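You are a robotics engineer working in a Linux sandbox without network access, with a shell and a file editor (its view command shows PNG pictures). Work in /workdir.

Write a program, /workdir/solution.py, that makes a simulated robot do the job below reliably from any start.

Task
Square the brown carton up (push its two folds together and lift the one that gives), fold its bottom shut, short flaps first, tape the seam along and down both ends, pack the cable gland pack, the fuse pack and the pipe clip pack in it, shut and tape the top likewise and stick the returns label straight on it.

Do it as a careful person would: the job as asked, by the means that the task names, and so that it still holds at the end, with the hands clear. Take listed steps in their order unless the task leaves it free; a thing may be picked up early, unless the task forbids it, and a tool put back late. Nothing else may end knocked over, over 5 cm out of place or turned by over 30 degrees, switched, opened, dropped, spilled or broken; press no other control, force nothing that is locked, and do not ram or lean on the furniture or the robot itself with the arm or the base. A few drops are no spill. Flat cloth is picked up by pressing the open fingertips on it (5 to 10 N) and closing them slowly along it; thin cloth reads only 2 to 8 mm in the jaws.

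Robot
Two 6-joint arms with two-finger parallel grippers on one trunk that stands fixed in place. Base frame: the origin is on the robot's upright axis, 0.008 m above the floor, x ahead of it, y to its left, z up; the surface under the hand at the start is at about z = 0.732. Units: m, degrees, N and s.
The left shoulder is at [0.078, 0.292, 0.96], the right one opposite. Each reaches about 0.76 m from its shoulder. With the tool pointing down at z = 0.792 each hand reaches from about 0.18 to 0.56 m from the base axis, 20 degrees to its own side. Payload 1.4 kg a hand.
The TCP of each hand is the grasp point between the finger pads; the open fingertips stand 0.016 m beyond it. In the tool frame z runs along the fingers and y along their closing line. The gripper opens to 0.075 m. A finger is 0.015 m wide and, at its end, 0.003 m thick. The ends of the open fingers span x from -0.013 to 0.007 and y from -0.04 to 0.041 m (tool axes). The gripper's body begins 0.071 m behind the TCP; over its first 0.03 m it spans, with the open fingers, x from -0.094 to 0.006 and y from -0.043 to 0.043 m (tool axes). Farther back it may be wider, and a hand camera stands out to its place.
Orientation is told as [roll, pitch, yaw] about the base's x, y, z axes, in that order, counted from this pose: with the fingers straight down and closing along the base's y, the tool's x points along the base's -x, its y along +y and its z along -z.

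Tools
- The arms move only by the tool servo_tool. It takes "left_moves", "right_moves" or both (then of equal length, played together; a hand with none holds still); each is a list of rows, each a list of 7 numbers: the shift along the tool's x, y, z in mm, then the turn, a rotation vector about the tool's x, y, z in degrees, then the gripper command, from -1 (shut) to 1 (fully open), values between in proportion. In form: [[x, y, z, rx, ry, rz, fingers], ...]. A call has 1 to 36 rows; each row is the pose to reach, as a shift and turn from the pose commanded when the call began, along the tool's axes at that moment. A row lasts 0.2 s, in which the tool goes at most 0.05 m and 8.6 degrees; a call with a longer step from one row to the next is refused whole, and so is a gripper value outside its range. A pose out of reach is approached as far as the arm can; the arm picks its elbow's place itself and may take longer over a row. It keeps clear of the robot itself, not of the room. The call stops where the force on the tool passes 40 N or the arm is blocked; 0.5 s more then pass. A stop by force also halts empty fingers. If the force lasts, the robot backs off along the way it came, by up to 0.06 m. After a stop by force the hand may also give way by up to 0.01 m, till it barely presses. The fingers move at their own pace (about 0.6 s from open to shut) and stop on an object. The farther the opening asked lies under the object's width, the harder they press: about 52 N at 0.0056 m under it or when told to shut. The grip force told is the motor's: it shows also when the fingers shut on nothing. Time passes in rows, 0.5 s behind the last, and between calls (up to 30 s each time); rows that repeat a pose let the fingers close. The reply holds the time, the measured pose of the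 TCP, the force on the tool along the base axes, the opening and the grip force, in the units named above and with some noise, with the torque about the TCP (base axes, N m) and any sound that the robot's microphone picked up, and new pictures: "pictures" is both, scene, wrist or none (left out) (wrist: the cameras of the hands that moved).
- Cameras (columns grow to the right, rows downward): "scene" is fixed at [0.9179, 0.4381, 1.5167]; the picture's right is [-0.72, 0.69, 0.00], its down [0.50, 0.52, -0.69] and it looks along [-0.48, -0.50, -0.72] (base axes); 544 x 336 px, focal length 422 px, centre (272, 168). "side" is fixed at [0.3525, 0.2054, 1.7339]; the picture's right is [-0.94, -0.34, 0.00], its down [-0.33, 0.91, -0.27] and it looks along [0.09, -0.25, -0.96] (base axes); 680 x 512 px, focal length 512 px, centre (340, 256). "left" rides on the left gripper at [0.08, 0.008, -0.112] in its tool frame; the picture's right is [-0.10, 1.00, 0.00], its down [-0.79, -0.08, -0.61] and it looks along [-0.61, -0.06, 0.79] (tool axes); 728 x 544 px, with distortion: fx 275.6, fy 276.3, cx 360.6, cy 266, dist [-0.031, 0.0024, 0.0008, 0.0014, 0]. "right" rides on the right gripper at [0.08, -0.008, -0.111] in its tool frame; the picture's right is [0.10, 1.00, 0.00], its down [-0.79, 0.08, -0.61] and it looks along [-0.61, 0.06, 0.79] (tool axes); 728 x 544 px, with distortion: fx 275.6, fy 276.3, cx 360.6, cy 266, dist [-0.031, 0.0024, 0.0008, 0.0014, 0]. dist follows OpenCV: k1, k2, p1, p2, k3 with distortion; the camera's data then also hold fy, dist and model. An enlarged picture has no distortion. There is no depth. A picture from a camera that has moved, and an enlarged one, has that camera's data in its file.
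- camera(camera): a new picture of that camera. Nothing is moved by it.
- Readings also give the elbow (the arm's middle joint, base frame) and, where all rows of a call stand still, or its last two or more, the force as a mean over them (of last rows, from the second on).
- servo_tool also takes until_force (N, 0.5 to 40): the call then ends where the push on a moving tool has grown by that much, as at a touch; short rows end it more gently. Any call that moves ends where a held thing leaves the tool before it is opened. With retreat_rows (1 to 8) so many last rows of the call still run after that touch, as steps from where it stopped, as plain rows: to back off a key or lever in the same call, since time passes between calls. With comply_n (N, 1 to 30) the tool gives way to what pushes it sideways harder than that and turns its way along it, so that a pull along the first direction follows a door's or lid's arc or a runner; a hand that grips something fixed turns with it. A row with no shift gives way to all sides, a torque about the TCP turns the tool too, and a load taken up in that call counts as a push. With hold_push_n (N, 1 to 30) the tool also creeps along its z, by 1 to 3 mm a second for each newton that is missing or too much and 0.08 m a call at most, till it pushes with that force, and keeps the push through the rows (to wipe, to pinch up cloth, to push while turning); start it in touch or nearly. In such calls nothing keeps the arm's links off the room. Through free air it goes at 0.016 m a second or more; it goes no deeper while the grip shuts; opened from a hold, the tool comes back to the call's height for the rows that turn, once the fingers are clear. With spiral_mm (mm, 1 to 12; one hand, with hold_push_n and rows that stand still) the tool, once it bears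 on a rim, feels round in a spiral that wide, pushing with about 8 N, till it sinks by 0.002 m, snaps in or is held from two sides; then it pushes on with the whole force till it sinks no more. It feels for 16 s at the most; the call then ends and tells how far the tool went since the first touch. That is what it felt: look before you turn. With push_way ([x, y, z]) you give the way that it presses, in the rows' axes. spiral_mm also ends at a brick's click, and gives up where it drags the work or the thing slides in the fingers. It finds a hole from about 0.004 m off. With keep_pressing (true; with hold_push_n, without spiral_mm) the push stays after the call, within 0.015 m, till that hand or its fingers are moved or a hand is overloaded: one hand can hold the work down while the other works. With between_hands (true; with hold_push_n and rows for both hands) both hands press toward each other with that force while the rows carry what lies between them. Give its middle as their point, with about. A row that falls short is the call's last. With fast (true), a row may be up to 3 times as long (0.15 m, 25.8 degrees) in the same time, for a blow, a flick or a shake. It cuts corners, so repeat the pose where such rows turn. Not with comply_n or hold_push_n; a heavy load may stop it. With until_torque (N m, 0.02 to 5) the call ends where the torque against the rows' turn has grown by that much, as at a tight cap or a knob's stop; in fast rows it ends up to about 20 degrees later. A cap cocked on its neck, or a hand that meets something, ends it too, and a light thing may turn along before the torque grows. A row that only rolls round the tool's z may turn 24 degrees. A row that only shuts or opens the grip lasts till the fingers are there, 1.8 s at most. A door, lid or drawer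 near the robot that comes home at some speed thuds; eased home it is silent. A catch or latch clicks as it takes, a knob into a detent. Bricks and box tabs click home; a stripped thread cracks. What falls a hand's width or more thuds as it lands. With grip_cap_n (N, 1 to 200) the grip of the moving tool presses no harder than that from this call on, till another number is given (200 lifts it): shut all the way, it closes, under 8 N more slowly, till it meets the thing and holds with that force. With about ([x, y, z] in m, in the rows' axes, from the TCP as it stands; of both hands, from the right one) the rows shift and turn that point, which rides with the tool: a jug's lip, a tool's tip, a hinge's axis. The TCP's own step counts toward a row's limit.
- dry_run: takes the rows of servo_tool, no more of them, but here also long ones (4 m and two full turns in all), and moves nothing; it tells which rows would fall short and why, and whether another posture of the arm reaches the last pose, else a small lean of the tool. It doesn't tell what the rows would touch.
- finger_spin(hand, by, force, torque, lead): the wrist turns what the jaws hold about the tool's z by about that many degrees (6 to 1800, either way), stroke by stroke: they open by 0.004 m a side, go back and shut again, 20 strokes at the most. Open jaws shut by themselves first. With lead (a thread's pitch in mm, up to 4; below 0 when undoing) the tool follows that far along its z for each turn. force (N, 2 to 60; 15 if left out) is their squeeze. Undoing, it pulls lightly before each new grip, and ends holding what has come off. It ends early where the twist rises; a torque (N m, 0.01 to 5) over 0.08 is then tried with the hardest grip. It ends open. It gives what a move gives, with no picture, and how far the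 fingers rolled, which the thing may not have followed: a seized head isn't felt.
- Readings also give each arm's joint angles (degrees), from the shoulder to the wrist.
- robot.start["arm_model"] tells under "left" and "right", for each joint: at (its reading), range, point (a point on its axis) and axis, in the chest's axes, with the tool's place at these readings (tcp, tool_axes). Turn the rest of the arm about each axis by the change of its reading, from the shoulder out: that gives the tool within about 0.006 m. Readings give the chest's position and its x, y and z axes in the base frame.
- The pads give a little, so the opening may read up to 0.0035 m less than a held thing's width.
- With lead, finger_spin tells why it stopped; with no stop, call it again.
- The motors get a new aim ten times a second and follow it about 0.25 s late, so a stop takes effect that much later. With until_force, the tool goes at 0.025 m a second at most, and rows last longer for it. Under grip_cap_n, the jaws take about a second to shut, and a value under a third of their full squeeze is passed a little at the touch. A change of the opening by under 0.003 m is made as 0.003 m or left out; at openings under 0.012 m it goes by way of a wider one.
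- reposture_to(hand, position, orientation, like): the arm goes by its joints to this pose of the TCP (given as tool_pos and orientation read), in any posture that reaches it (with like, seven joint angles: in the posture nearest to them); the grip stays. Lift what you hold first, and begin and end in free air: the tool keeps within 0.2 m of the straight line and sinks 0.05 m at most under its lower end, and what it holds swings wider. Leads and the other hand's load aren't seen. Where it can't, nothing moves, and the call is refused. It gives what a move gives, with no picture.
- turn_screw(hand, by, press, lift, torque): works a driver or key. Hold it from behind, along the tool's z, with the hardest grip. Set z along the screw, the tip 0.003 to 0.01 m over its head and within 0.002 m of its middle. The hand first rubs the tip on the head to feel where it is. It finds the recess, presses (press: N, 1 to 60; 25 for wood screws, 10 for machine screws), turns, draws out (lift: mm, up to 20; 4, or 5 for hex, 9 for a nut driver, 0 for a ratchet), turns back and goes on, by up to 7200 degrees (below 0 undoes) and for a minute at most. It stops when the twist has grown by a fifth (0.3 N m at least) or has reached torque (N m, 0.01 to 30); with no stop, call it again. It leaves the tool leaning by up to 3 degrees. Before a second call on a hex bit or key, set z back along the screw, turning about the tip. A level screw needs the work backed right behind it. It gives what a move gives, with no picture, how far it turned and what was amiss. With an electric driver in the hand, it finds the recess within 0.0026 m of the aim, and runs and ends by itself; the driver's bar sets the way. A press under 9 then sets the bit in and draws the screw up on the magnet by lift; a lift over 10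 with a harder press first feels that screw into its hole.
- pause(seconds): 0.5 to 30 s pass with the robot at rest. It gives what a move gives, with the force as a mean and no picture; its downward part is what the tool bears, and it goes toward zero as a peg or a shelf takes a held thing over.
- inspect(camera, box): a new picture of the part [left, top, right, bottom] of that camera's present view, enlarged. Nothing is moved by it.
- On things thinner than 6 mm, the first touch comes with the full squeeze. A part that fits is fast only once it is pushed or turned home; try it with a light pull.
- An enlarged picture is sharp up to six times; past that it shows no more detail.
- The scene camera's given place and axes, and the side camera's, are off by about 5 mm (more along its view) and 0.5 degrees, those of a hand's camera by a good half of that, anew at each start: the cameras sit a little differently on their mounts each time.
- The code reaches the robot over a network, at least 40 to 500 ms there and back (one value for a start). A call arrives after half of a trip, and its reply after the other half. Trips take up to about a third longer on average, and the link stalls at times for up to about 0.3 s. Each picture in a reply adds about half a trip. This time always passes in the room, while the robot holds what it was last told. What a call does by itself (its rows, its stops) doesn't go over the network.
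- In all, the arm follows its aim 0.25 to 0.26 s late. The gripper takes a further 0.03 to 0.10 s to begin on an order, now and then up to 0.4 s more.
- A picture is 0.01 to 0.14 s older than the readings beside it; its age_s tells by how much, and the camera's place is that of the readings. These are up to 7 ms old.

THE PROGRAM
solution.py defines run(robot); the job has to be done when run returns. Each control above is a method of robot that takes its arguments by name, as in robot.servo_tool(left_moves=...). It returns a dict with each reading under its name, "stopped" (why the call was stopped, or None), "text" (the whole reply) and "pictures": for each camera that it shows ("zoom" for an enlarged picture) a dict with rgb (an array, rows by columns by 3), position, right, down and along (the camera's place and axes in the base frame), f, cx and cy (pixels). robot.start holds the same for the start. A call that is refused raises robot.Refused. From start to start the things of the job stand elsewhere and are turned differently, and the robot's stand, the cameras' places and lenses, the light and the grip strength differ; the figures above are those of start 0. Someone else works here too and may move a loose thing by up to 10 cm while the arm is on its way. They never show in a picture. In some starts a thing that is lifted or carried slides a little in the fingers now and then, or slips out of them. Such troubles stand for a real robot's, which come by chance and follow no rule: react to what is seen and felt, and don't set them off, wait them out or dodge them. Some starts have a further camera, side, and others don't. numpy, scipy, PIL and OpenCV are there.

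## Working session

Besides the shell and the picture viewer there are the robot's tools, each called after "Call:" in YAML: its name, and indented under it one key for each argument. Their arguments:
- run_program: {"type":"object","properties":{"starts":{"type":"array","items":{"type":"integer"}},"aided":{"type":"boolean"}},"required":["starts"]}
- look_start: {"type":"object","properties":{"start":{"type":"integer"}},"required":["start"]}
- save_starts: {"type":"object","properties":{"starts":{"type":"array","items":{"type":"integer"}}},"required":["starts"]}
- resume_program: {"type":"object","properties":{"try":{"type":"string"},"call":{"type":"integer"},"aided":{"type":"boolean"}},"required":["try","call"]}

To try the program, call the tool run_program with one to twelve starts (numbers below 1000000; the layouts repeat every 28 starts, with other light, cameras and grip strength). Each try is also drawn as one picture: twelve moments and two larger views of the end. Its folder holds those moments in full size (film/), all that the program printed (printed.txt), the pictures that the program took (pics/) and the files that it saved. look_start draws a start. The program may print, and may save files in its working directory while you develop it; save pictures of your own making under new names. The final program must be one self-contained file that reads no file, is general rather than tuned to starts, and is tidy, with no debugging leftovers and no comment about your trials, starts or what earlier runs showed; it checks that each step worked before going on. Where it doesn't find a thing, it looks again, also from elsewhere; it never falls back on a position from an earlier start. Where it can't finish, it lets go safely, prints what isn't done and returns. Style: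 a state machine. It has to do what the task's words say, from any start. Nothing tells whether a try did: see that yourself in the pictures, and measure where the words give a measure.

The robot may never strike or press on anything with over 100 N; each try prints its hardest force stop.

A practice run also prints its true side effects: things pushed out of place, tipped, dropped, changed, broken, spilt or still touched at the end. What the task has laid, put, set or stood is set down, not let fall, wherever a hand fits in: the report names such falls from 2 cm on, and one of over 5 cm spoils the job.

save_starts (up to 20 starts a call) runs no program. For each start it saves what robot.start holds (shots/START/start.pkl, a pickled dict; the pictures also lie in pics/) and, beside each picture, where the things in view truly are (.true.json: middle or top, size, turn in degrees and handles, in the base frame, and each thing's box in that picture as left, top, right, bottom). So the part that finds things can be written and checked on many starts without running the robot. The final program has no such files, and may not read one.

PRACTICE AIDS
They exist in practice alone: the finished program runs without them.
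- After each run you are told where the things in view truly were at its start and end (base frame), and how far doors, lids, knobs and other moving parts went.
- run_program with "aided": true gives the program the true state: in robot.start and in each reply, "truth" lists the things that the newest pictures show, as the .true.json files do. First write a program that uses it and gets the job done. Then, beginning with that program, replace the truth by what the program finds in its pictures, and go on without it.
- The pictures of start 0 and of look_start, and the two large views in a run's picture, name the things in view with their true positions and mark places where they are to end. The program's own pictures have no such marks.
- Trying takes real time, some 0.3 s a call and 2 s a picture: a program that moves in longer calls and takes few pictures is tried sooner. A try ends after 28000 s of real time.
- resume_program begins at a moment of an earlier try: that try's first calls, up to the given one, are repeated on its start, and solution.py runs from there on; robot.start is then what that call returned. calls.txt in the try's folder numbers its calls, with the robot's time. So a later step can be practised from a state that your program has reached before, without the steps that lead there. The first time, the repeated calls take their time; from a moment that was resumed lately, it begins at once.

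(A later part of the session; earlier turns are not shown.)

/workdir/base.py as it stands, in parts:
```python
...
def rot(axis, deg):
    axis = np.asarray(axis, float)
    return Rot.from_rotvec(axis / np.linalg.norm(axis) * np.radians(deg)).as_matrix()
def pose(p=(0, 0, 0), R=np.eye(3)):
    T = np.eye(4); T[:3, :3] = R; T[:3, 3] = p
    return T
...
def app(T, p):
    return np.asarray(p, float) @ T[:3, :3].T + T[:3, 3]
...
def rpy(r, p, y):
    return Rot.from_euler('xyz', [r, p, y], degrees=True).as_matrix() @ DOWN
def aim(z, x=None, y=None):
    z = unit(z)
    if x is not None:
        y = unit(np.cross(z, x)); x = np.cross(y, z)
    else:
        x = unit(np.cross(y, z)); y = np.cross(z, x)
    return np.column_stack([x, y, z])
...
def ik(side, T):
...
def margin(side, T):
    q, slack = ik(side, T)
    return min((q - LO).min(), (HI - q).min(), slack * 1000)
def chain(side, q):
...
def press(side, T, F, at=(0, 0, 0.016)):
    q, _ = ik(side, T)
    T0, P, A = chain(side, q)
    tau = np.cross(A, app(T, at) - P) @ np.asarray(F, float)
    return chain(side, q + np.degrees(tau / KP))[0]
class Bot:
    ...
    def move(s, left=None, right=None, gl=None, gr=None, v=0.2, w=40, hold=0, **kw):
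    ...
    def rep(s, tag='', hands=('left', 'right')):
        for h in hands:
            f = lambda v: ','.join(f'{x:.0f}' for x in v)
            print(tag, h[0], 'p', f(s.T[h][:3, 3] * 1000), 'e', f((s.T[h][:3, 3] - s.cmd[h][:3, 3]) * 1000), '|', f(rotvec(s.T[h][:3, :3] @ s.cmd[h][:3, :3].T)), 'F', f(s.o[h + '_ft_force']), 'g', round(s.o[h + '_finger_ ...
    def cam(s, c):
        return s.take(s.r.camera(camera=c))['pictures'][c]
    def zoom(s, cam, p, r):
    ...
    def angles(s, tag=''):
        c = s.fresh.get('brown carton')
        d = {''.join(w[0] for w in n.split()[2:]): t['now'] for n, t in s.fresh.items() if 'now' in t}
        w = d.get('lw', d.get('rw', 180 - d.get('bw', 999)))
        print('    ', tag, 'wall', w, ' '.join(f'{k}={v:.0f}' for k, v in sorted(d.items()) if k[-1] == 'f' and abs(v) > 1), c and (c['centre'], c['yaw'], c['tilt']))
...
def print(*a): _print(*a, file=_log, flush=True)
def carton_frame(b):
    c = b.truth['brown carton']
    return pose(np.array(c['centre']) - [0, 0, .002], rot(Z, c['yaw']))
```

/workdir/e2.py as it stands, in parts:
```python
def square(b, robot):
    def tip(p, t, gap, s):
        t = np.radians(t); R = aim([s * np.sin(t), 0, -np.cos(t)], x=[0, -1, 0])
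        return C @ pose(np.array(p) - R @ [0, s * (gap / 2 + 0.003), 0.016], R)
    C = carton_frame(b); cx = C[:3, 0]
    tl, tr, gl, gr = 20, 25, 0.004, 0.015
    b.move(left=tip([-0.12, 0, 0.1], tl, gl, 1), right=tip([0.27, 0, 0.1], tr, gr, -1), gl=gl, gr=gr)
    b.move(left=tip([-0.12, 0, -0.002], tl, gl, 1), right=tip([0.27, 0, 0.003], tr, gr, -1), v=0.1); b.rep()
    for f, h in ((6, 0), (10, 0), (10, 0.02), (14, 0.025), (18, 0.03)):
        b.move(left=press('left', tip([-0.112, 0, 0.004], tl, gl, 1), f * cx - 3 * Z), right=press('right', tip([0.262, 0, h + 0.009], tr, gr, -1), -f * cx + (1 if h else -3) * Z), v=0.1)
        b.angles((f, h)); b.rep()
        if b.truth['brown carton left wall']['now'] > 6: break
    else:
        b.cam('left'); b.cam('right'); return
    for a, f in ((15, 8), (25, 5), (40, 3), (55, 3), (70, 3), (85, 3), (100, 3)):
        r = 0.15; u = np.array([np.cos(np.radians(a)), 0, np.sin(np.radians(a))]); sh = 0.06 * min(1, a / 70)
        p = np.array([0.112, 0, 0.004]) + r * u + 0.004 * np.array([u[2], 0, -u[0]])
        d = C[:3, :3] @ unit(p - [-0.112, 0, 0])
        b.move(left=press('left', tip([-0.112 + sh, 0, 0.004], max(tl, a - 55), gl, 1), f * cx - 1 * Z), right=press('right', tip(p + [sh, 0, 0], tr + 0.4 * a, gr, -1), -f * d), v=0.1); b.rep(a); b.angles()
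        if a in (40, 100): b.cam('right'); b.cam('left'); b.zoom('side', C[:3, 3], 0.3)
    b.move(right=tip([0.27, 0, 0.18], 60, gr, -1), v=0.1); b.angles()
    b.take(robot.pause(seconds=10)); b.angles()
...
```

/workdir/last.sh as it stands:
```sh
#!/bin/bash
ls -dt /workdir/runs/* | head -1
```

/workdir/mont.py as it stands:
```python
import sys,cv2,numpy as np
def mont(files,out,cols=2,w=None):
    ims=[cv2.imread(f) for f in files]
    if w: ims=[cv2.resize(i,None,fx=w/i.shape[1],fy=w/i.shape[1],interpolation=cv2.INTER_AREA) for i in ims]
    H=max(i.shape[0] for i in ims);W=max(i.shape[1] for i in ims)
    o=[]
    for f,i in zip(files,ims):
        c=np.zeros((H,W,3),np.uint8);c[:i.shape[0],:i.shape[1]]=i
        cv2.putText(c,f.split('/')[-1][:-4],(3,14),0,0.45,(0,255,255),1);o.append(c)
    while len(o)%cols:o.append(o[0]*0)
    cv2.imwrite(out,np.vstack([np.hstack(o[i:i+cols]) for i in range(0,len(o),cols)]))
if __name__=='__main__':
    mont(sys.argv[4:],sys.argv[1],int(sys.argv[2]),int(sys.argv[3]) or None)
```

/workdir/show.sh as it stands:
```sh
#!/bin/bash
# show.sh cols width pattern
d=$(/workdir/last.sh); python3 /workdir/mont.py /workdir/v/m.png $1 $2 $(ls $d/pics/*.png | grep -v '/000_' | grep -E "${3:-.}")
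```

View /workdir/v/m.png

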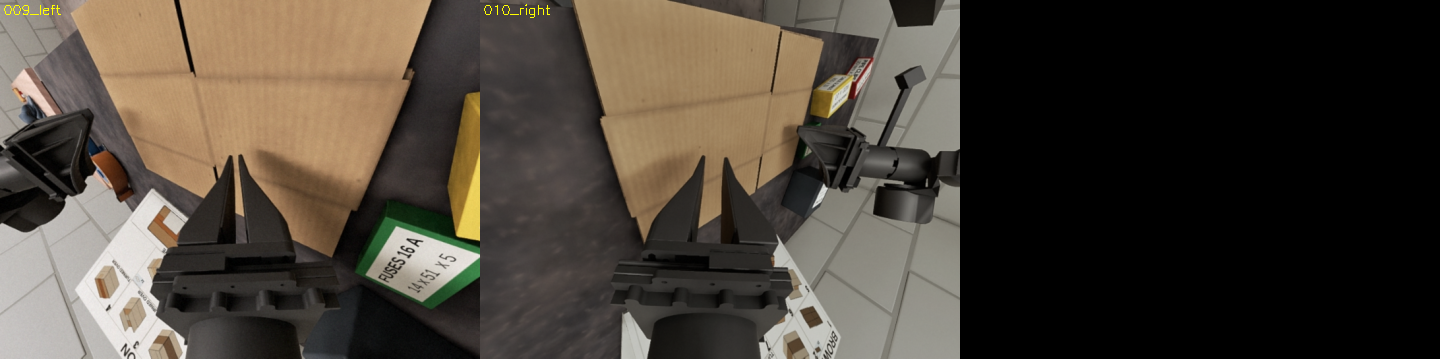

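```bash
cd /workdir; sed -i 's/R @ \[0, s \* (gap/R @ [0, -s * (gap/; s/tip(\[-0.12, 0, -0.002\]/tip([-0.12, 0, -0.005]/; s/tip(\[0.27, 0, 0.003\]/tip([0.27, 0, 0.0]/; s/f \* cx - 3 \* Z/f * cx - 6 * Z/; s/(1 if h else -3)/(1 if h else -5)/' e2.py; cat base.py e2.py > solution.py
```

```text
(no output)
```

Call:
run_program:
  starts: [22]
  aided: true

```text
start 22: the program ran to its end; ended at 33 s after 22 calls; force stops 1, the hardest at 40 N; side effects: none; picture: runs/011_start22/film.png
truly, at the start (base frame, m): brown carton middle [0.388, 0.018, 0.744], turned -83.0 degrees; cable gland pack middle [0.334, 0.222, 0.762], turned -67.0 degrees; brown carton inside top [0.344, 0.013, 0.821], turned -83.0 degrees; fuse pack middle [0.437, 0.199, 0.752], turned -172.0 degrees; pipe clip pack middle [0.287, 0.366, 0.761], turned -46.0 degrees; returns label middle [0.553, 0.252, 0.817], turned -97.0 degrees; brown carton front bottom flap middle [0.3, 0.008, 0.744], turned to 0.0 degrees (shut 90.0, open 0.0); brown carton left bottom flap middle [0.299, 0.043, 0.751], turned to 0.0 degrees (shut 90.0, open 0.0); brown carton back bottom flap middle [0.318, -0.141, 0.753], turned to 0.0 degrees (shut 90.0, open 0.0); brown carton right bottom flap middle [0.326, -0.176, 0.747], turned to -0.0 degrees (shut 90.0, open 0.0); brown carton left wall middle [0.384, 0.053, 0.751], turned to 2.0 degrees (shut 90.0, open 0.0); brown carton back wall middle [0.406, -0.13, 0.753], turned to 178.0 degrees (shut 90.0, open 0.0); brown carton right wall middle [0.411, -0.166, 0.747], turned to 2.0 degrees (shut 90.0, open 0.0); brown carton front top flap middle [0.476, 0.029, 0.744], turned to 0.0 degrees (shut 90.0, open 0.0); brown carton left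 top flap middle [0.468, 0.064, 0.751], turned to 0.0 degrees (shut 90.0, open 0.0); brown carton back top flap middle [0.494, -0.12, 0.753], turned to 0.0 degrees (shut 90.0, open 0.0)
truly, at the end (base frame, m): brown carton middle [0.394, -0.012, 0.744], turned -82.0 degrees; cable gland pack middle [0.334, 0.222, 0.762], turned -67.0 degrees; brown carton inside top [0.349, -0.018, 0.821], turned -82.0 degrees; fuse pack middle [0.437, 0.199, 0.752], turned -172.0 degrees; pipe clip pack middle [0.287, 0.366, 0.761], turned -46.0 degrees; returns label middle [0.553, 0.252, 0.817], turned -97.0 degrees; brown carton left wall middle [0.387, 0.034, 0.786], turned to 30.3 degrees (shut 90.0, open 0.0); brown carton left top flap middle [0.471, 0.046, 0.786], turned to 0.0 degrees (shut 90.0, open 0.0); brown carton left bottom flap middle [0.303, 0.023, 0.786], turned to 0.0 degrees (shut 90.0, open 0.0); brown carton back wall middle [0.411, -0.14, 0.824], turned to 149.7 degrees (shut 90.0, open 0.0); brown carton right wall middle [0.418, -0.186, 0.782], turned to 30.3 degrees (shut 90.0, open 0.0); brown carton front top flap middle [0.482, 0.0, 0.744], turned to 0.3 degrees (shut 90.0, open 0.0); brown carton front bottom flap middle [0.306, -0.024, 0.745], turned to 0.8 degrees (shut 90.0, open 0.0); brown carton back bottom flap middle [0.323, -0.152, 0.824], turned to 0.0 degrees (shut 90.0, open 0.0); brown carton back top flap middle [0.499, -0.128, 0.824], turned to 0.0 degrees (shut 90.0, open 0.0); brown carton right bottom flap middle [0.333, -0.197, 0.782], turned to -0.0 degrees (shut 90.0, open 0.0)
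truly, parts that move: brown carton front bottom flap turns from 90 (shut) to 0 (open) degrees: 0 at the start, 0 to 0.8 on the way, 0.8 at the end; brown carton left bottom flap turns from 90 (shut) to 0 (open) degrees: 0 at the start, 0 to 0 on the way, 0 at the end; brown carton back bottom flap turns from 90 (shut) to 0 (open) degrees: 0 at the start, 0 to 0 on the way, 0 at the end; brown carton right bottom flap turns from 90 (shut) to 0 (open) degrees: -0 at the start, -0 to -0 on the way, -0 at the end; brown carton left wall turns from 90 (shut) to 0 (open) degrees: 2 at the start, 2 to 84.4 on the way, 30.3 at the end; brown carton back wall turns from 90 (shut) to 0 (open) degrees: 178 at the start, 95.6 to 178 on the way, 149.7 at the end; brown carton right wall turns from 90 (shut) to 0 (open) degrees: 2 at the start, 2 to 84.4 on the way, 30.3 at the end; brown carton front top flap turns from 90 (shut) to 0 (open) degrees: 0 at the start, 0 to 0.3 on the way, 0.3 at the end
```

```bash
cd /workdir; cat $(./last.sh)/log.txt ; ./show.sh 3 480
```

```text
 l p 376,148,758 e 4,1,7 | 0,-1,-0 F -1,1,7 g 5.1
 r p 426,-266,760 e 3,-0,8 | -0,-1,0 F -0,-2,5 g 15.2
     (6, 0) wall 2.0  ([0.387, 0.022, 0.744], -83.0, 0)
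 l p 377,137,758 e -0,15,2 | 2,0,1 F -2,5,2 g 4.7
 r p 422,-249,761 e 9,-12,6 | -2,-2,-0 F 1,-3,3 g 15.2
     (10, 0) wall 2.0  ([0.387, 0.022, 0.744], -83.0, 0)
 l p 377,136,759 e -5,31,-6 | 6,1,1 F -3,8,1 g 4.3
 r p 421,-248,761 e 14,-27,0 | -5,-4,-0 F 0,-7,4 g 14.8
     (10, 0.02) wall 2.0  ([0.385, 0.022, 0.749], -84.0, 2)
 l p 377,136,758 e -6,31,-6 | 6,2,1 F -3,8,4 g 4.3
 r p 416,-247,778 e 7,-33,-19 | -8,-3,0 F 1,-8,-1 g 14.8
     (14, 0.025) wall 2.0  ([0.386, 0.022, 0.751], -84.0, 4)
 l p 377,135,759 e -10,47,-15 | 11,3,2 F -1,13,3 g 3.9
 r p 416,-246,786 e 13,-47,-23 | -11,-4,1 F 1,-11,-2 g 14.4
     (18, 0.03) wall 14.2  ([0.386, 0.021, 0.744], -84.0, 0)
 l p 377,134,759 e -14,62,-26 | 14,4,3 F -2,15,4 g 3.5
 r p 415,-242,794 e 18,-58,-28 | -13,-6,1 F 4,-14,1 g 14.4
15 l p 378,122,761 e -9,29,-13 | 7,2,0 F -1,6,-1 g 4.3
15 r p 419,-262,790 e 7,-27,-8 | -7,-2,1 F 3,-6,0 g 14.8
      wall 9.3  ([0.387, 0.007, 0.749], -84.0, 1)
25 l p 375,117,759 e -8,20,-8 | 4,1,0 F -1,4,-1 g 4.7
25 r p 420,-267,808 e 3,-17,-9 | -4,-1,1 F 3,-4,-0 g 15.2
      wall 7.2  ([0.386, 0.002, 0.755], -83.0, 6)
40 l p 376,113,759 e -6,20,-4 | 4,1,0 F -3,5,2 g 4.7
40 r p 420,-266,834 e 1,-14,-12 | -4,-0,0 F 2,-4,-2 g 15.2
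      wall 7.2  ([0.386, -0.001, 0.763], -83.0, 10)
55 l p 376,111,759 e -8,31,-4 | 6,2,1 F -3,8,5 g 4.3
55 r p 423,-259,859 e 4,-19,-11 | -4,-2,0 F 5,-7,1 g 15.2
      wall 7.2  ([0.387, 0.0, 0.771], -82.0, 14)
70 l p 376,110,759 e -9,43,-4 | 8,2,1 F -3,12,6 g 3.9
70 r p 423,-251,874 e 7,-31,-11 | -6,-3,-0 F 1,-10,3 g 14.8
      wall 10.9  ([0.388, 0.001, 0.773], -82.0, 15)
85 l p 376,112,758 e -7,40,-3 | 9,4,3 F -1,12,9 g 5.1
85 r p 413,-192,888 e 1,-8,-4 | -2,-1,0 F -0,-2,0 g 15.2
      wall 65.4  ([0.389, -0.005, 0.747], -82.0, 1)
STOP stopped in row 2 (left hand): the force on the tool passed its limit at 40 N (the readings are from after the stop); the commanded pose is now the measured one
100 l p 379,113,757 e 0,0,0 | 0,0,0 F -0,0,1 g 4.3
100 r p 409,-152,895 e 0,0,0 | 0,0,0 F 1,-0,1 g 15.2
      wall 84.4  ([0.391, -0.008, 0.747], -84.0, 1)
!! out of reach right -8.1 (array([-14.096,  52.795,  63.034,  96.111,  36.1  , -37.652]), np.float64(0.04696500250525626))
      wall 30.3  ([0.394, -0.012, 0.744], -82.0, 0)
      wall 30.3  ([0.394, -0.012, 0.744], -82.0, 0)
```

View /workdir/v/m.png

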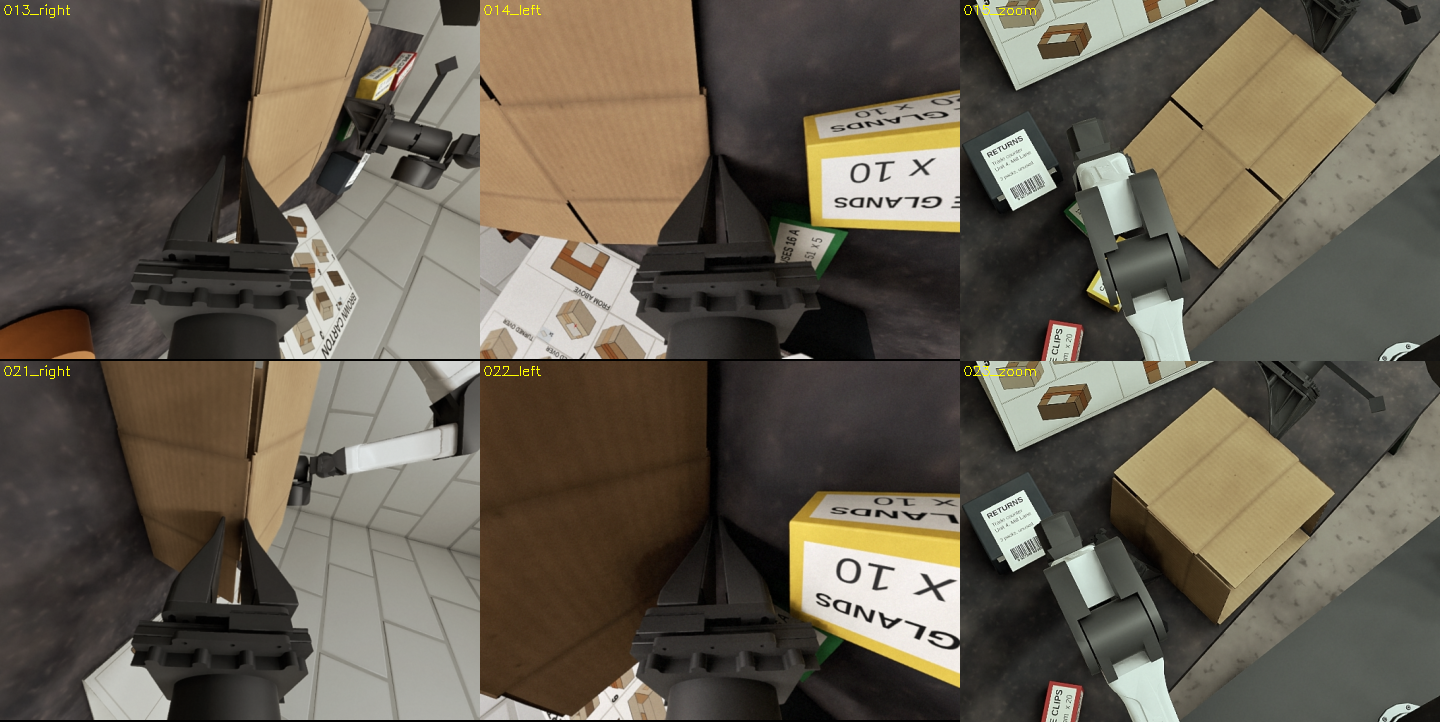

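```bash
cd /workdir
cat > g.py <<'E'
import json,numpy as np
np.set_printoptions(precision=4,suppress=True)
def bp(f,u,v,z):
    c=json.load(open(f)); d=np.array(c['along'])+np.array(c['right'])*(u-c['cx'])/c['f']+np.array(c['down'])*(v-c['cy'])/c['f']
    p=np.array(c['position']); return p+d*(z-p[2])/d[2]
f='runs/004_start4/pics/001_zoom.json'; z0=0.735
o=bp(f,326,231,z0+0.053)
P=dict(roll_edge=(221,231,.053),roll_edge2=(431,231,.053),hub_edge=(255,231,.053),roller=(88,257,.055),roller_edge=(65,257,.055),blade_tip=(135,282,.055),blade_base=(138,261,.055),h1=(386,125,.044),h2=(415,165,.044),h3=(604,20,.044),h4=(588,-3,.044),h5=(560,0,.044),plate1=(476,217,.002),plate2=(444,177,.002))
Q={k:bp(f,u,v,z0+z)-o for k,(u,v,z) in P.items()}
a=np.arctan2(*(Q['h1']-Q['h5'])[1::-1]); R=np.array([[np.cos(a),np.sin(a)],[-np.sin(a),np.cos(a)]])
print(o,np.degrees(a))
for k in Q: print(k,R@Q[k][:2],np.linalg.norm(Q[k][:2]).round(4))
f='runs/003_start0/pics/001_zoom.json'; z0=0.732
a=np.radians(8); R=np.array([[np.cos(a),np.sin(a)],[-np.sin(a),np.cos(a)]])
for k,(u,v,z) in dict(roll=(251,176,.053),roller=(126,202,.055),hend1=(368,87,.044),hend2=(379,98,.044),hend2b=(378,113,.014),h0=(280,139,.044)).items():
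    print(k,R@(bp(f,u,v,z0+z)[:2]-[0.497,-0.49]))
f='runs/003_start0/pics/005_zoom.json'
for k,(u,v,z) in dict(roll=(282,722,.053),roller=(129,607,.055),blade=(139,641,.055)).items():
    print(k,R@(bp(f,u,v-512,z0+z)[:2]-[0.497,-0.49]))
E
python3 g.py
```

```text
[ 0.5365 -0.5003  0.788 ] 2.3382898173907174
roll_edge [ 0.0416 -0.0334] 0.0534
roll_edge2 [-0.0416  0.0334] 0.0534
hub_edge [ 0.0281 -0.0226] 0.0361
roller [ 0.1026 -0.0628] 0.1203
roller_edge [ 0.1117 -0.0701] 0.1319
blade_tip [ 0.092  -0.0369] 0.0991
blade_base [ 0.0841 -0.0452] 0.0955
h1 [-0.0603 -0.0333] 0.0689
h2 [-0.0586 -0.006 ] 0.0589
h3 [-0.1845 -0.0098] 0.1847
h4 [-0.186  -0.0255] 0.1877
h5 [-0.1735 -0.0333] 0.1767
plate1 [-0.0737  0.0142] 0.0751
plate2 [-0.0743 -0.015 ] 0.0757
roll [0.0388 0.0187]
roller [ 0.141 -0.042]
hend1 [-0.148  -0.0126]
hend2 [-0.141   0.0117]
hend2b [-0.1481 -0.003 ]
h0 [-0.0261 -0.0158]
roll [0.0373 0.0073]
roller [ 0.1427 -0.0514]
blade [ 0.1317 -0.029 ]
```

```bash
cd /workdir
sed -n '1,/^class Bot/p' base.py | head -n -1 > kin.py
cat > k1.py <<'E'
from kin import *
def grip(tau,gx,flip=False):
    t=np.radians(tau); return pose([gx,-0.02,0.029],aim([np.sin(t),0,-np.cos(t)],y=[0,-1 if flip else 1,0]))
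def gun_at(p,t,pitch):
    a=np.radians(45-pitch); x=-(np.cos(a)*t+np.sin(a)*Z); z=np.cross(Z,t)
    R=np.column_stack([x,np.cross(z,x),z]); return pose(p-R@[0.103,-0.061,0.029],R)
if __name__=='__main__':
  for top in (0.845,0.915):
   for cx,cy in ((0.4,0),(0.4,-0.12),(0.48,0),(0.48,-0.12),(0.48,-0.25),(0.56,-0.1),(0.56,-0.25)):
    print(top,cx,cy)
    for tau in (15,35,55):
        row=[]
        for az in range(90,271,15):
            t=rot(Z,az)@X; c=np.array([cx,cy,top]); G=grip(tau,-0.095)
            Ts=[gun_at(c+t*s+Z*h,t,p)@G for s,h,p in ((-.122,-.045,-30),(-.122,.012,-30),(0,.012,-20),(.122,.012,0),(.122,-.045,8),(.122,-.045,-15))]
            m=min(margin('right',T) for T in Ts); r=min(np.linalg.norm((app(T,[-.044,0,-.166])-[.06,-.3,0])[:2]) for T in Ts)
            if m>-8: row.append(f'{az}:{m:.0f}/{r*100:.0f}')
        print('   ',tau,' '.join(row))
E
python3 k1.py
```

```text
0.845 0.4 0
    15 195:-4/15
    35 195:-5/11
    55 
0.845 0.4 -0.12
    15 
    35 195:-4/10
    55 195:-0/6
0.845 0.48 0
    15 
    35 180:-7/18
    55 
0.845 0.48 -0.12
    15 180:0/16
    35 
    55 
0.845 0.48 -0.25
    15 165:2/14
    35 165:-2/9
    55 165:-1/6
0.845 0.56 -0.1
    15 
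    35 
    55 
0.845 0.56 -0.25
    15 
    35 150:-7/17
    55 
0.915 0.4 0
    15 195:-5/15
    35 
    55 
0.915 0.4 -0.12
    15 180:3/8
    35 180:-2/4
    55 
0.915 0.48 0
    15 
    35 
    55 
0.915 0.48 -0.12
    15 
    35 
    55 
0.915 0.48 -0.25
    15 
    35 
    55 
0.915 0.56 -0.1
    15 
    35 
    55 
0.915 0.56 -0.25
    15 
    35 
    55 
```

```bash
cd /workdir; cat > k2.py <<'E'
from k1 import *
K=((-.122,-.045,-30),(-.122,.012,-30),(0,.012,-20),(.122,.012,0),(.122,-.045,8),(.122,-.045,-15))
for tau,az in ((35,180),(0,180),(0,210)):
    t=rot(Z,az)@X; c=np.array([.45,-.1,.845])
    print(tau,az)
    for s,h,p in K[::2]: 
        q,sl=ik('right',gun_at(c+t*s+Z*h,t,p)@grip(tau,-.095)); print('  ',q.round(0),round(sl,3))
for flip in (False,True):
  for top in (0.845,0.915):
   for cx,cy in ((0.4,0),(0.42,-0.15),(0.48,-0.08),(0.56,-0.1),(0.56,-0.25)):
    print(flip,top,cx,cy)
    for tau in ((-40,-20,0,20,40,60) if flip else (-40,-20,0)):
        row=[]
        for az in range(0,360,15):
            t=rot(Z,az)@X; c=np.array([cx,cy,top]); G=grip(tau,-0.095,flip)
            Ts=[gun_at(c+t*s+Z*h,t,p)@G for s,h,p in K]
            m=min(margin('right',T) for T in Ts); r=min(np.linalg.norm((app(T,[-.044,0,-.166])-[.06,-.3,0])[:2]) for T in Ts)
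            if m>2: row.append(f'{az}:{m:.0f}/{r*100:.0f}')
        if row: print('   ',tau,' '.join(row))
E
python3 k2.py
```

```text
35 180
   [ 5. 46. 62. 51. 36. 97.] 0.045
   [  7.   3. 113.  31.  38. 100.] 0.182
   [ 24. -64. 181.  -2.  56. 107.] 0.457
0 180
   [  4.  55.  85. -51.   4. 165.] 0.097
   [  5.  23. 129. -62.   5. 155.] 0.241
   [  11.   41.  175. -126.   11.  127.] 0.43
0 210
   [ 11.  90.  14. 166.  19. -15.] -0.128
   [  5.  74.  34. 162.  25. -25.] 0.008
   [-11.  49. 110. 111.  41. -53.] 0.173
False 0.845 0.4 0
False 0.845 0.42 -0.15
False 0.845 0.48 -0.08
False 0.845 0.56 -0.1
False 0.845 0.56 -0.25
False 0.915 0.4 0
False 0.915 0.42 -0.15
False 0.915 0.48 -0.08
False 0.915 0.56 -0.1
False 0.915 0.56 -0.25
True 0.845 0.4 0
    0 105:24/26 120:27/28 135:21/29 150:10/27
    20 120:21/30 135:29/32 150:40/29 165:20/24 180:2/16
    40 135:24/36 150:29/33 165:38/28 180:18/20
    60 150:17/39
True 0.845 0.42 -0.15
    0 60:5/22 75:11/20 90:12/20 105:16/23 120:13/22 135:4/20
    20 90:12/23 105:18/25 120:25/25 135:28/23 150:10/17
    40 105:5/29 120:22/29 135:26/27 150:31/21 165:13/14
    60 135:18/32 150:24/27 165:15/20
True 0.845 0.48 -0.08
    0 90:24/28 105:29/30 120:24/31 135:13/29 150:3/23
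    20 105:21/32 120:30/34 135:41/32 150:25/26 165:6/18
    40 120:24/38 135:30/36 150:39/30 165:12/22
    60 135:5/41
True 0.845 0.56 -0.1
    0 90:17/35 105:33/37 120:26/37 135:14/33 150:6/26
    20 105:29/39 120:40/39 135:45/35 150:27/28
    40 120:29/44 135:16/40
True 0.845 0.56 -0.25
    0 75:30/31 90:31/34 105:21/33 120:10/29 135:2/22
    20 90:27/36 105:38/36 120:42/32 135:20/25 150:4/17
    40 105:28/40 120:37/36 135:9/29
True 0.915 0.4 0
    -20 105:5/25 120:5/27 135:3/28
    0 105:24/26 120:34/28 135:36/29 150:31/27 165:15/21 180:4/14
    20 120:21/30 135:29/32 150:40/29 165:30/24 180:15/16
    40 135:11/36 150:29/33 165:13/28
True 0.915 0.42 -0.15
    -20 90:3/19 105:3/22
    0 75:13/20 90:22/20 105:27/23 120:31/22 135:20/20 150:5/15
    20 90:6/23 105:18/25 120:25/25 135:33/23 150:21/17 165:12/10
    40 120:22/29 135:26/27 150:29/21 165:12/14
True 0.915 0.48 -0.08
    -20 90:4/27 105:6/29 120:5/30 135:3/28
    0 90:24/28 105:35/30 120:38/31 135:31/29 150:19/23 165:7/17 180:3/14
    20 105:17/32 120:30/34 135:41/32 150:33/26 165:18/18
    40 135:29/36
True 0.915 0.56 -0.1
    -20 90:9/34 105:11/37 120:11/36 135:6/32
    0 90:9/35 105:44/37 120:39/37 135:32/33 150:24/26 165:11/21
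    20 105:7/39 120:40/39 135:41/35
True 0.915 0.56 -0.25
    -20 60:2/30 75:7/31 90:8/34 105:7/33 120:3/29
    0 75:31/31 90:42/34 105:36/33 120:31/29 135:17/22 150:8/17
    20 90:27/36 105:38/36 120:49/32 135:24/25
    40 105:21/40
```

```bash
cd /workdir
cat > e3.py <<'E'
def run(robot):
    b = Bot(robot)
    C = carton_frame(b); cx = C[:3, 0]
    def tip(p, t, s):
        t = np.radians(t); R = aim([s * np.sin(t), 0.2, -np.cos(t)], x=[0, -1, 0])
        return C @ pose(np.array(p) - R @ [0, 0, 0.016], R)
    def arc(a, F, off=-0.008):
        u = np.array([np.cos(np.radians(a)), 0, np.sin(np.radians(a))])
        t = 90 - a / 2 - 10 * (a < 80)
        p = np.array([0.112, 0, 0.004]) + 0.15 * u + off * np.array([np.sin(np.radians(t)), 0, np.cos(np.radians(t))])
        return press('right', tip(p, t, -1), C[:3, :3] @ (-F * u + (F > 0) * 1.3 * np.array([-u[2], 0, u[0]])))
    b.move(right=[tip([0.28, 0, 0.15], 60, -1), arc(30, 0, 0.03), arc(30, 0)], gr=0.025, left=press('left', tip([-0.114, 0, 0], 35, 1), -3 * Z)); b.angles()
    b.move(right=[arc(a, 3) for a in (35, 45, 55, 65, 75, 85)]); b.angles(85); b.rep()
    b.move(left=[tip([-0.15, 0, 0.08], 30, 1), tip([-0.3, 0, 0.2], 40, 1)], right=arc(85, 5)); b.angles(85)
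    lo = 85
    for top, back in ((110, 70), (125, 70), (140, 70), (155, 70)):
        b.move(right=[arc(a, 5) for a in np.linspace(lo, top, 8)]); b.angles(top)
        if top == 140: b.cam('scene'); b.cam('left')
        b.move(right=[arc(a, 3) for a in np.linspace(top, 90, 6)]); b.angles('back')
        if top > 120:
            b.move(right=[arc(90, 0), arc(80, 0, 0.01)], v=0.05); b.angles('released')
            lo = b.truth['brown carton left wall']['now']
            if lo > 86: break
        C = carton_frame(b)
    b.move(right=arc(lo, 0, 0.08)); b.angles('free')
    b.cam('scene'); b.cam('left'); b.cam('right'); b.zoom('side', C[:3, 3], 0.25)
E
cat base.py e3.py > solution.py; tail -3 runs/011_start22/calls.txt
```

```text
20 20.4 s inspect
21 22.4 s servo_tool
22 33.1 s pause
```

Call:
resume_program:
  try: "011_start22"
  call: 22
  aided: true

```text
start 22: the program ran to its end; ended at 71 s after 22 calls; force stops 1, the hardest at 40 N; side effects: none; picture: runs/012_start22/film.png
truly, at the start (base frame, m): brown carton middle [0.388, 0.018, 0.744], turned -83.0 degrees; cable gland pack middle [0.334, 0.222, 0.762], turned -67.0 degrees; brown carton inside top [0.344, 0.013, 0.821], turned -83.0 degrees; fuse pack middle [0.437, 0.199, 0.752], turned -172.0 degrees; pipe clip pack middle [0.287, 0.366, 0.761], turned -46.0 degrees; returns label middle [0.553, 0.252, 0.817], turned -97.0 degrees; brown carton front bottom flap middle [0.3, 0.008, 0.744], turned to 0.0 degrees (shut 90.0, open 0.0); brown carton left bottom flap middle [0.299, 0.043, 0.751], turned to 0.0 degrees (shut 90.0, open 0.0); brown carton back bottom flap middle [0.318, -0.141, 0.753], turned to 0.0 degrees (shut 90.0, open 0.0); brown carton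 right bottom flap middle [0.326, -0.176, 0.747], turned to -0.0 degrees (shut 90.0, open 0.0); brown carton left wall middle [0.384, 0.053, 0.751], turned to 2.0 degrees (shut 90.0, open 0.0); brown carton back wall middle [0.406, -0.13, 0.753], turned to 178.0 degrees (shut 90.0, open 0.0); brown carton right wall middle [0.411, -0.166, 0.747], turned to 2.0 degrees (shut 90.0, open 0.0); brown carton front top flap middle [0.476, 0.029, 0.744], turned to 0.0 degrees (shut 90.0, open 0.0); brown carton left top flap middle [0.468, 0.064, 0.751], turned to 0.0 degrees (shut 90.0, open 0.0); brown carton back top flap middle [0.494, -0.12, 0.753], turned to 0.0 degrees (shut 90.0, open 0.0)
truly, at the end (base frame, m): brown carton middle [0.375, 0.083, 0.766], turned -83.0 degrees; cable gland pack middle [0.334, 0.222, 0.762], turned -67.0 degrees; brown carton inside top [0.332, 0.062, 0.841], turned -83.0 degrees; fuse pack middle [0.437, 0.199, 0.752], turned -172.0 degrees; pipe clip pack middle [0.287, 0.366, 0.761], turned -46.0 degrees; returns label middle [0.553, 0.252, 0.817], turned -97.0 degrees; brown carton right wall middle [0.397, -0.099, 0.746], turned to 13.2 degrees (shut 90.0, open 0.0); brown carton right bottom flap middle [0.313, -0.109, 0.746], turned to -0.0 degrees (shut 90.0, open 0.0); brown carton right top flap middle [0.481, -0.088, 0.746], turned to -0.0 degrees (shut 90.0, open 0.0); brown carton back wall middle [0.393, -0.067, 0.774], turned to 166.8 degrees (shut 90.0, open 0.0); brown carton back bottom flap middle [0.305, -0.077, 0.774], turned to 0.1 degrees (shut 90.0, open 0.0); brown carton back top flap middle [0.481, -0.056, 0.774], turned to 0.0 degrees (shut 90.0, open 0.0); brown carton left wall middle [0.37, 0.115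, 0.794], turned to 13.2 degrees (shut 90.0, open 0.0); brown carton left bottom flap middle [0.286, 0.105, 0.794], turned to 0.1 degrees (shut 90.0, open 0.0); brown carton left top flap middle [0.455, 0.126, 0.794], turned to 0.0 degrees (shut 90.0, open 0.0); brown carton front bottom flap middle [0.286, 0.072, 0.767], turned to 0.6 degrees (shut 90.0, open 0.0)
truly, parts that move: brown carton front bottom flap turns from 90 (shut) to 0 (open) degrees: 0 at the start, 0 to 0.8 on the way, 0.6 at the end; brown carton left bottom flap turns from 90 (shut) to 0 (open) degrees: 0 at the start, 0 to 0.1 on the way, 0.1 at the end; brown carton back bottom flap turns from 90 (shut) to 0 (open) degrees: 0 at the start, 0 to 0.1 on the way, 0.1 at the end; brown carton right bottom flap turns from 90 (shut) to 0 (open) degrees: -0 at the start, -0 to -0 on the way, -0 at the end; brown carton left wall turns from 90 (shut) to 0 (open) degrees: 2 at the start, 2 to 84.4 on the way, 13.2 at the end; brown carton back wall turns from 90 (shut) to 0 (open) degrees: 178 at the start, 95.6 to 178 on the way, 166.8 at the end; brown carton right wall turns from 90 (shut) to 0 (open) degrees: 2 at the start, 2 to 84.4 on the way, 13.2 at the end; brown carton front top flap turns from 90 (shut) to 0 (open) degrees: 0 at the start, 0 to 1.2 on the way, 0.8 at the end
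```

```bash
cd /workdir; cat $(./last.sh)/log.txt ; ./show.sh 3 480
```

```text
      wall 28.7  ([0.393, -0.01, 0.744], -82.0, 0)
     85 wall 78.7  ([0.395, -0.009, 0.745], -82.0, 0)
 l p 376,112,758 e 10,-4,12 | -3,-1,0 F 0,4,6 g 3.9
 r p 414,-150,900 e 9,-7,8 | 1,-1,-1 F 2,-4,6 g 23.8
     85 wall 29.0 ftf=1 ([0.375, 0.065, 0.764], -83.0, 11)
     110 wall 29.0 ftf=1 ([0.375, 0.065, 0.764], -83.0, 11)
     back wall 29.0 ftf=1 ([0.375, 0.065, 0.764], -83.0, 11)
     125 wall 29.0 ftf=1 ([0.375, 0.065, 0.764], -83.0, 11)
     back wall 29.0  ([0.375, 0.065, 0.764], -83.0, 11)
     released wall 29.0 ftf=1 ([0.375, 0.065, 0.764], -83.0, 11)
     140 wall 24.5 ftf=1 ([0.375, 0.07, 0.765], -83.0, 11)
     back wall 24.5 ftf=1 ([0.375, 0.07, 0.765], -83.0, 11)
     released wall 24.5 ftf=1 ([0.375, 0.07, 0.765], -83.0, 11)
     155 wall 12.9  ([0.374, 0.081, 0.766], -83.0, 11)
     back wall 13.2  ([0.375, 0.083, 0.766], -83.0, 12)
     released wall 13.2  ([0.375, 0.083, 0.766], -83.0, 12)
     free wall 13.2  ([0.375, 0.083, 0.766], -83.0, 12)
```

View /workdir/v/m.png

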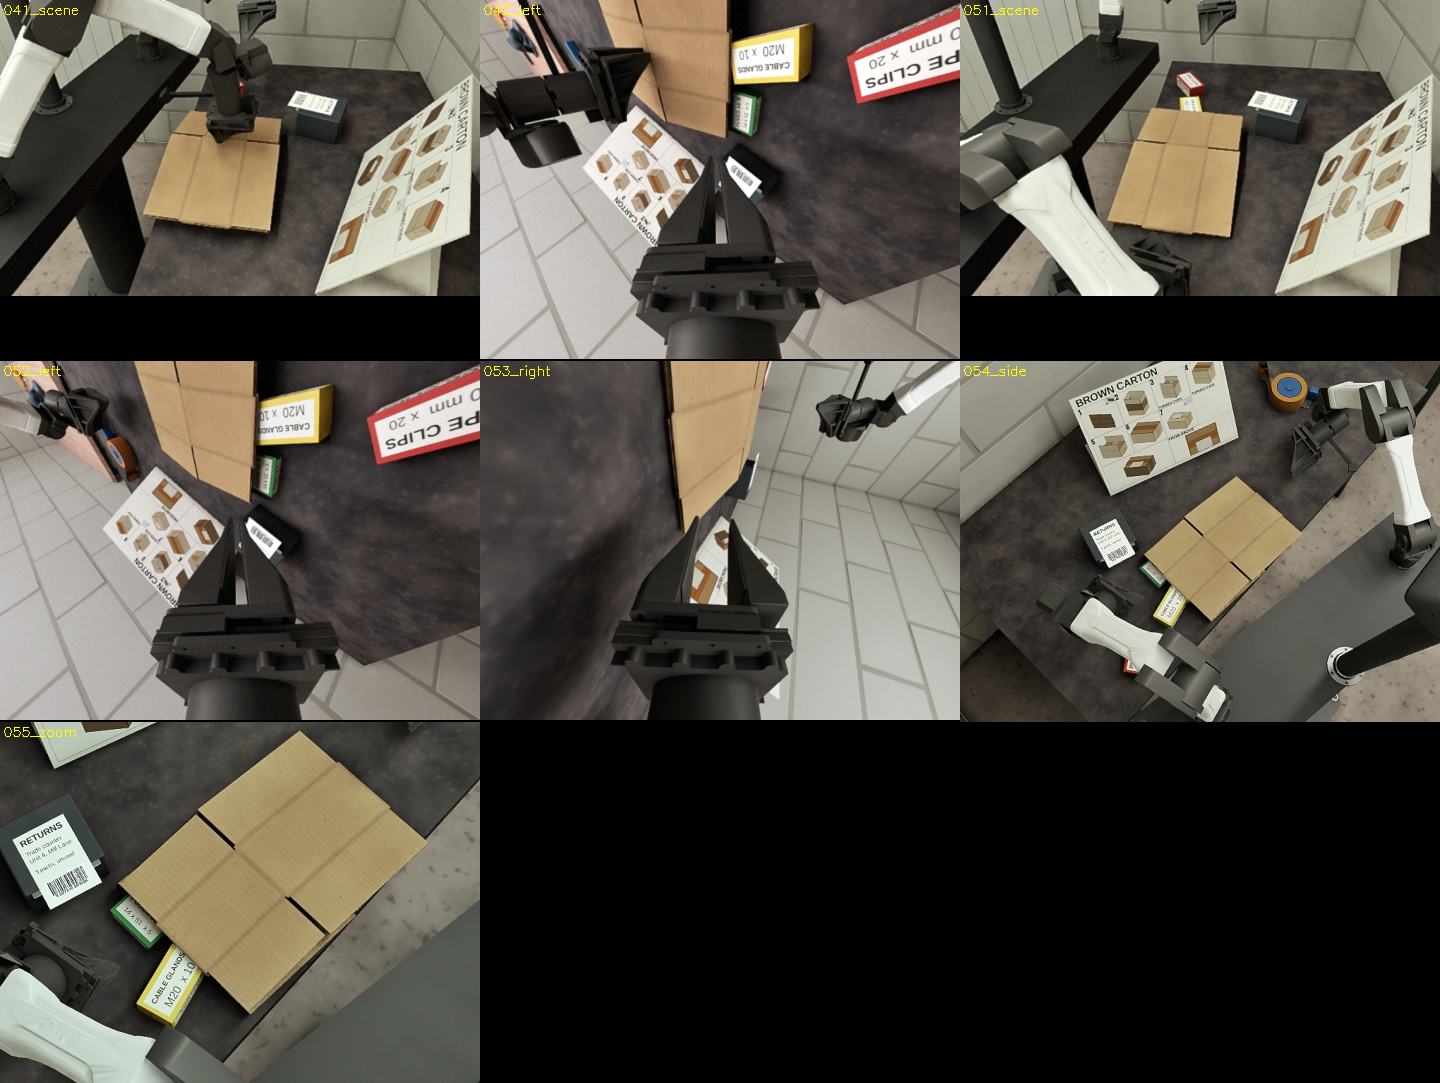

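```bash
cd /workdir
cat >> base.py <<'E'
def grip(tau, gx, flip=False, z=0.029):
    t = np.radians(tau); return pose([gx, -0.02, z], aim([np.sin(t), 0, -np.cos(t)], y=[0, -1 if flip else 1, 0]))
def gun_at(p, t, pitch):
    a = np.radians(45 - pitch); x = -(np.cos(a) * t + np.sin(a) * Z); z = np.cross(Z, t)
    R = np.column_stack([x, np.cross(z, x), z]); return pose(p - R @ [0.103, -0.061, 0.029], R)
def gun_frame(b):
    g = b.truth['blue tape gun']; R = rot(Z, g['yaw'])
    return pose(np.array(g['centre']) + R @ [0.038, 0.003, -0.029], R)
def jpath(side, A, B, n=10):
    a, b = ik(side, A)[0], ik(side, B)[0]
    return [chain(side, a + (b - a) * (i + 1) / n)[0] for i in range(n)]
E
cat > e4.py <<'E'
def run(robot):
    b = Bot(robot)
    b.move(right=pose([0.5, -0.55, 0.92], rpy(0, -30, 10))); b.cam('right')
    print(b.truth['blue tape gun'])
    G = gun_frame(b); H = grip(20, -0.085, True, 0.02)
    up = lambda T, h: pose([0, 0, h]) @ T
    print(ik('right', G @ H))
    b.move(right=jpath('right', b.cmd['right'], up(G @ H, 0.09))); b.cam('right')
    b.move(right=up(G @ H, -0.004), v=0.1); b.rep('', ['right'])
    b.move(gr=0, hold=5); b.rep('', ['right']); b.cam('right')
    b.move(right=up(G @ H, 0.12), v=0.1, hold=3); b.rep('', ['right']); b.cam('right'); print(b.fresh.get('blue tape gun'))
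    C = carton_frame(b); t = rot(Z, 100) @ X
    p = app(C, [0.22, 0.01, 0.013 + 0.0115])
    b.move(right=jpath('right', b.cmd['right'], gun_at(p + 0.08 * Z, t, -20) @ H), left=pose([0.4, 0.25, 0.95], rpy(0, -40, -50)), hold=3); b.rep('', ['right']); b.cam('right'); print(b.fresh.get('blue tape gun'))
    b.cam('scene')
E
cat base.py e4.py > solution.py
```

```text
(no output)
```

Call:
run_program:
  starts: [15]
  aided: true

```text
start 15: the program ran to its end; ended at 24 s after 13 calls; force stops 0; side effects: pk gun is still touched; picture: runs/013_start15/film.png
truly, at the start (base frame, m): brown carton middle [0.476, -0.08, 0.74], turned -91.0 degrees; cable gland pack middle [0.307, 0.097, 0.758], turned -174.0 degrees; brown carton inside top [0.432, -0.08, 0.817], turned -91.0 degrees; fuse pack middle [0.309, 0.205, 0.748], turned -107.0 degrees; pipe clip pack middle [0.458, 0.253, 0.757], turned -90.0 degrees; returns label middle [0.566, 0.209, 0.813], turned -63.0 degrees; brown carton left bottom flap middle [0.392, -0.044, 0.746], turned to 0.0 degrees (shut 90.0, open 0.0); brown carton front bottom flap middle [0.387, -0.079, 0.74], turned to 0.0 degrees (shut 90.0, open 0.0); brown carton back bottom flap middle [0.385, -0.229, 0.749], turned to 0.0 degrees (shut 90.0, open 0.0); label feeder middle [0.589, 0.221, 0.776], turned -63.0 degrees; brown carton left wall middle [0.477, -0.045, 0.746], turned to 2.0 degrees (shut 90.0, open 0.0); brown carton right bottom flap middle [0.389, -0.264, 0.742], turned to -0.0 degrees (shut 90.0, open 0.0); brown carton back wall middle [0.474, -0.23, 0.749], turned to 178.0 degrees (shut 90.0, open 0.0); brown carton left top flap middle [0.562, -0.046, 0.746], turned to 0.0 degrees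 (shut 90.0, open 0.0); brown carton right wall middle [0.473, -0.265, 0.742], turned to 2.0 degrees (shut 90.0, open 0.0); brown carton front top flap middle [0.565, -0.082, 0.74], turned to 0.0 degrees (shut 90.0, open 0.0)
truly, at the end (base frame, m): brown carton middle [0.476, -0.08, 0.74], turned -91.0 degrees; cable gland pack middle [0.307, 0.097, 0.758], turned -174.0 degrees; brown carton inside top [0.432, -0.08, 0.817], turned -91.0 degrees; fuse pack middle [0.309, 0.205, 0.748], turned -107.0 degrees; pipe clip pack middle [0.458, 0.253, 0.757], turned -90.0 degrees; returns label middle [0.566, 0.209, 0.813], turned -63.0 degrees; blue tape gun middle [0.466, -0.292, 0.96], turned -97.0 degrees; brown carton back wall middle [0.474, -0.23, 0.749], turned to 178.0 degrees (shut 90.0, open 0.0); brown carton right wall middle [0.473, -0.265, 0.742], turned to 2.0 degrees (shut 90.0, open 0.0); brown carton back bottom flap middle [0.385, -0.229, 0.749], turned to 0.0 degrees (shut 90.0, open 0.0); brown carton back top flap middle [0.563, -0.231, 0.749], turned to 0.0 degrees (shut 90.0, open 0.0); brown carton right bottom flap middle [0.389, -0.264, 0.742], turned to -0.0 degrees (shut 90.0, open 0.0); label feeder middle [0.589, 0.221, 0.776], turned -63.0 degrees; brown carton right top flap middle [0.558, -0.266, 0.742], turned to -0.0 degrees (shut 90.0, open 0.0); brown carton front bottom flap middle [0.387, -0.079, 0.74], turned to 0.0 degrees (shut 90.0, open 0.0); brown carton front top flap middle [0.565, -0.082, 0.74], turned to 0.0 degrees (shut 90.0, open 0.0)
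truly, parts that move: brown carton left bottom flap turns from 90 (shut) to 0 (open) degrees: 0 at the start, 0 to 0 on the way, 0 at the end; brown carton front bottom flap turns from 90 (shut) to 0 (open) degrees: 0 at the start, 0 to 0 on the way, 0 at the end; brown carton back bottom flap turns from 90 (shut) to 0 (open) degrees: 0 at the start, 0 to 0 on the way, 0 at the end; brown carton left wall turns from 90 (shut) to 0 (open) degrees: 2 at the start, 2 to 2 on the way, 2 at the end; brown carton right bottom flap turns from 90 (shut) to 0 (open) degrees: -0 at the start, -0 to -0 on the way, -0 at the end; brown carton back wall turns from 90 (shut) to 0 (open) degrees: 178 at the start, 178 to 178 on the way, 178 at the end; brown carton left top flap turns from 90 (shut) to 0 (open) degrees: 0 at the start, 0 to 0 on the way, 0 at the end; brown carton right wall turns from 90 (shut) to 0 (open) degrees: 2 at the start, 2 to 2 on the way, 2 at the end
```

```bash
cd /workdir; cat $(./last.sh)/log.txt ; ./show.sh 3 480; tail -1 $(./last.sh)/calls.txt
```

```text
{'name': 'blue tape gun', 'centre': [0.556, -0.534, 0.767], 'size': [0.307, 0.125, 0.058], 'yaw': 38.0, 'tilt': 0, 'foot_top_z': [0.738, 0.796], 'handles': [[0.493, -0.605, 0.767]]}
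(array([-40.681,  71.171,  49.204,  55.539,  70.405, 102.025]), np.float64(0.024483678418209198))
 r p 532,-578,762 e 2,-1,8 | -1,-1,0 F 1,-1,1 g 75.0
 r p 534,-579,761 e 4,-3,7 | -1,-1,0 F -2,3,1 g 21.9
 r p 520,-577,848 e -9,-1,-30 | -0,4,-0 F -0,-0,-5 g 21.9
{'name': 'blue tape gun', 'centre': [0.543, -0.532, 0.851], 'size': [0.307, 0.125, 0.058], 'yaw': 39.0, 'tilt': 6, 'foot_top_z': [0.807, 0.895], 'handles': [[0.481, -0.604, 0.856]]}
 r p 473,-255,997 e -11,2,-34 | 1,7,0 F 2,0,-4 g 21.9
{'name': 'blue tape gun', 'centre': [0.466, -0.292, 0.96], 'size': [0.307, 0.125, 0.058], 'yaw': -97.0, 'tilt': 82, 'foot_top_z': [0.792, 1.128], 'handles': [[0.467, -0.236, 1.037]]}
13 23.8 s camera
```

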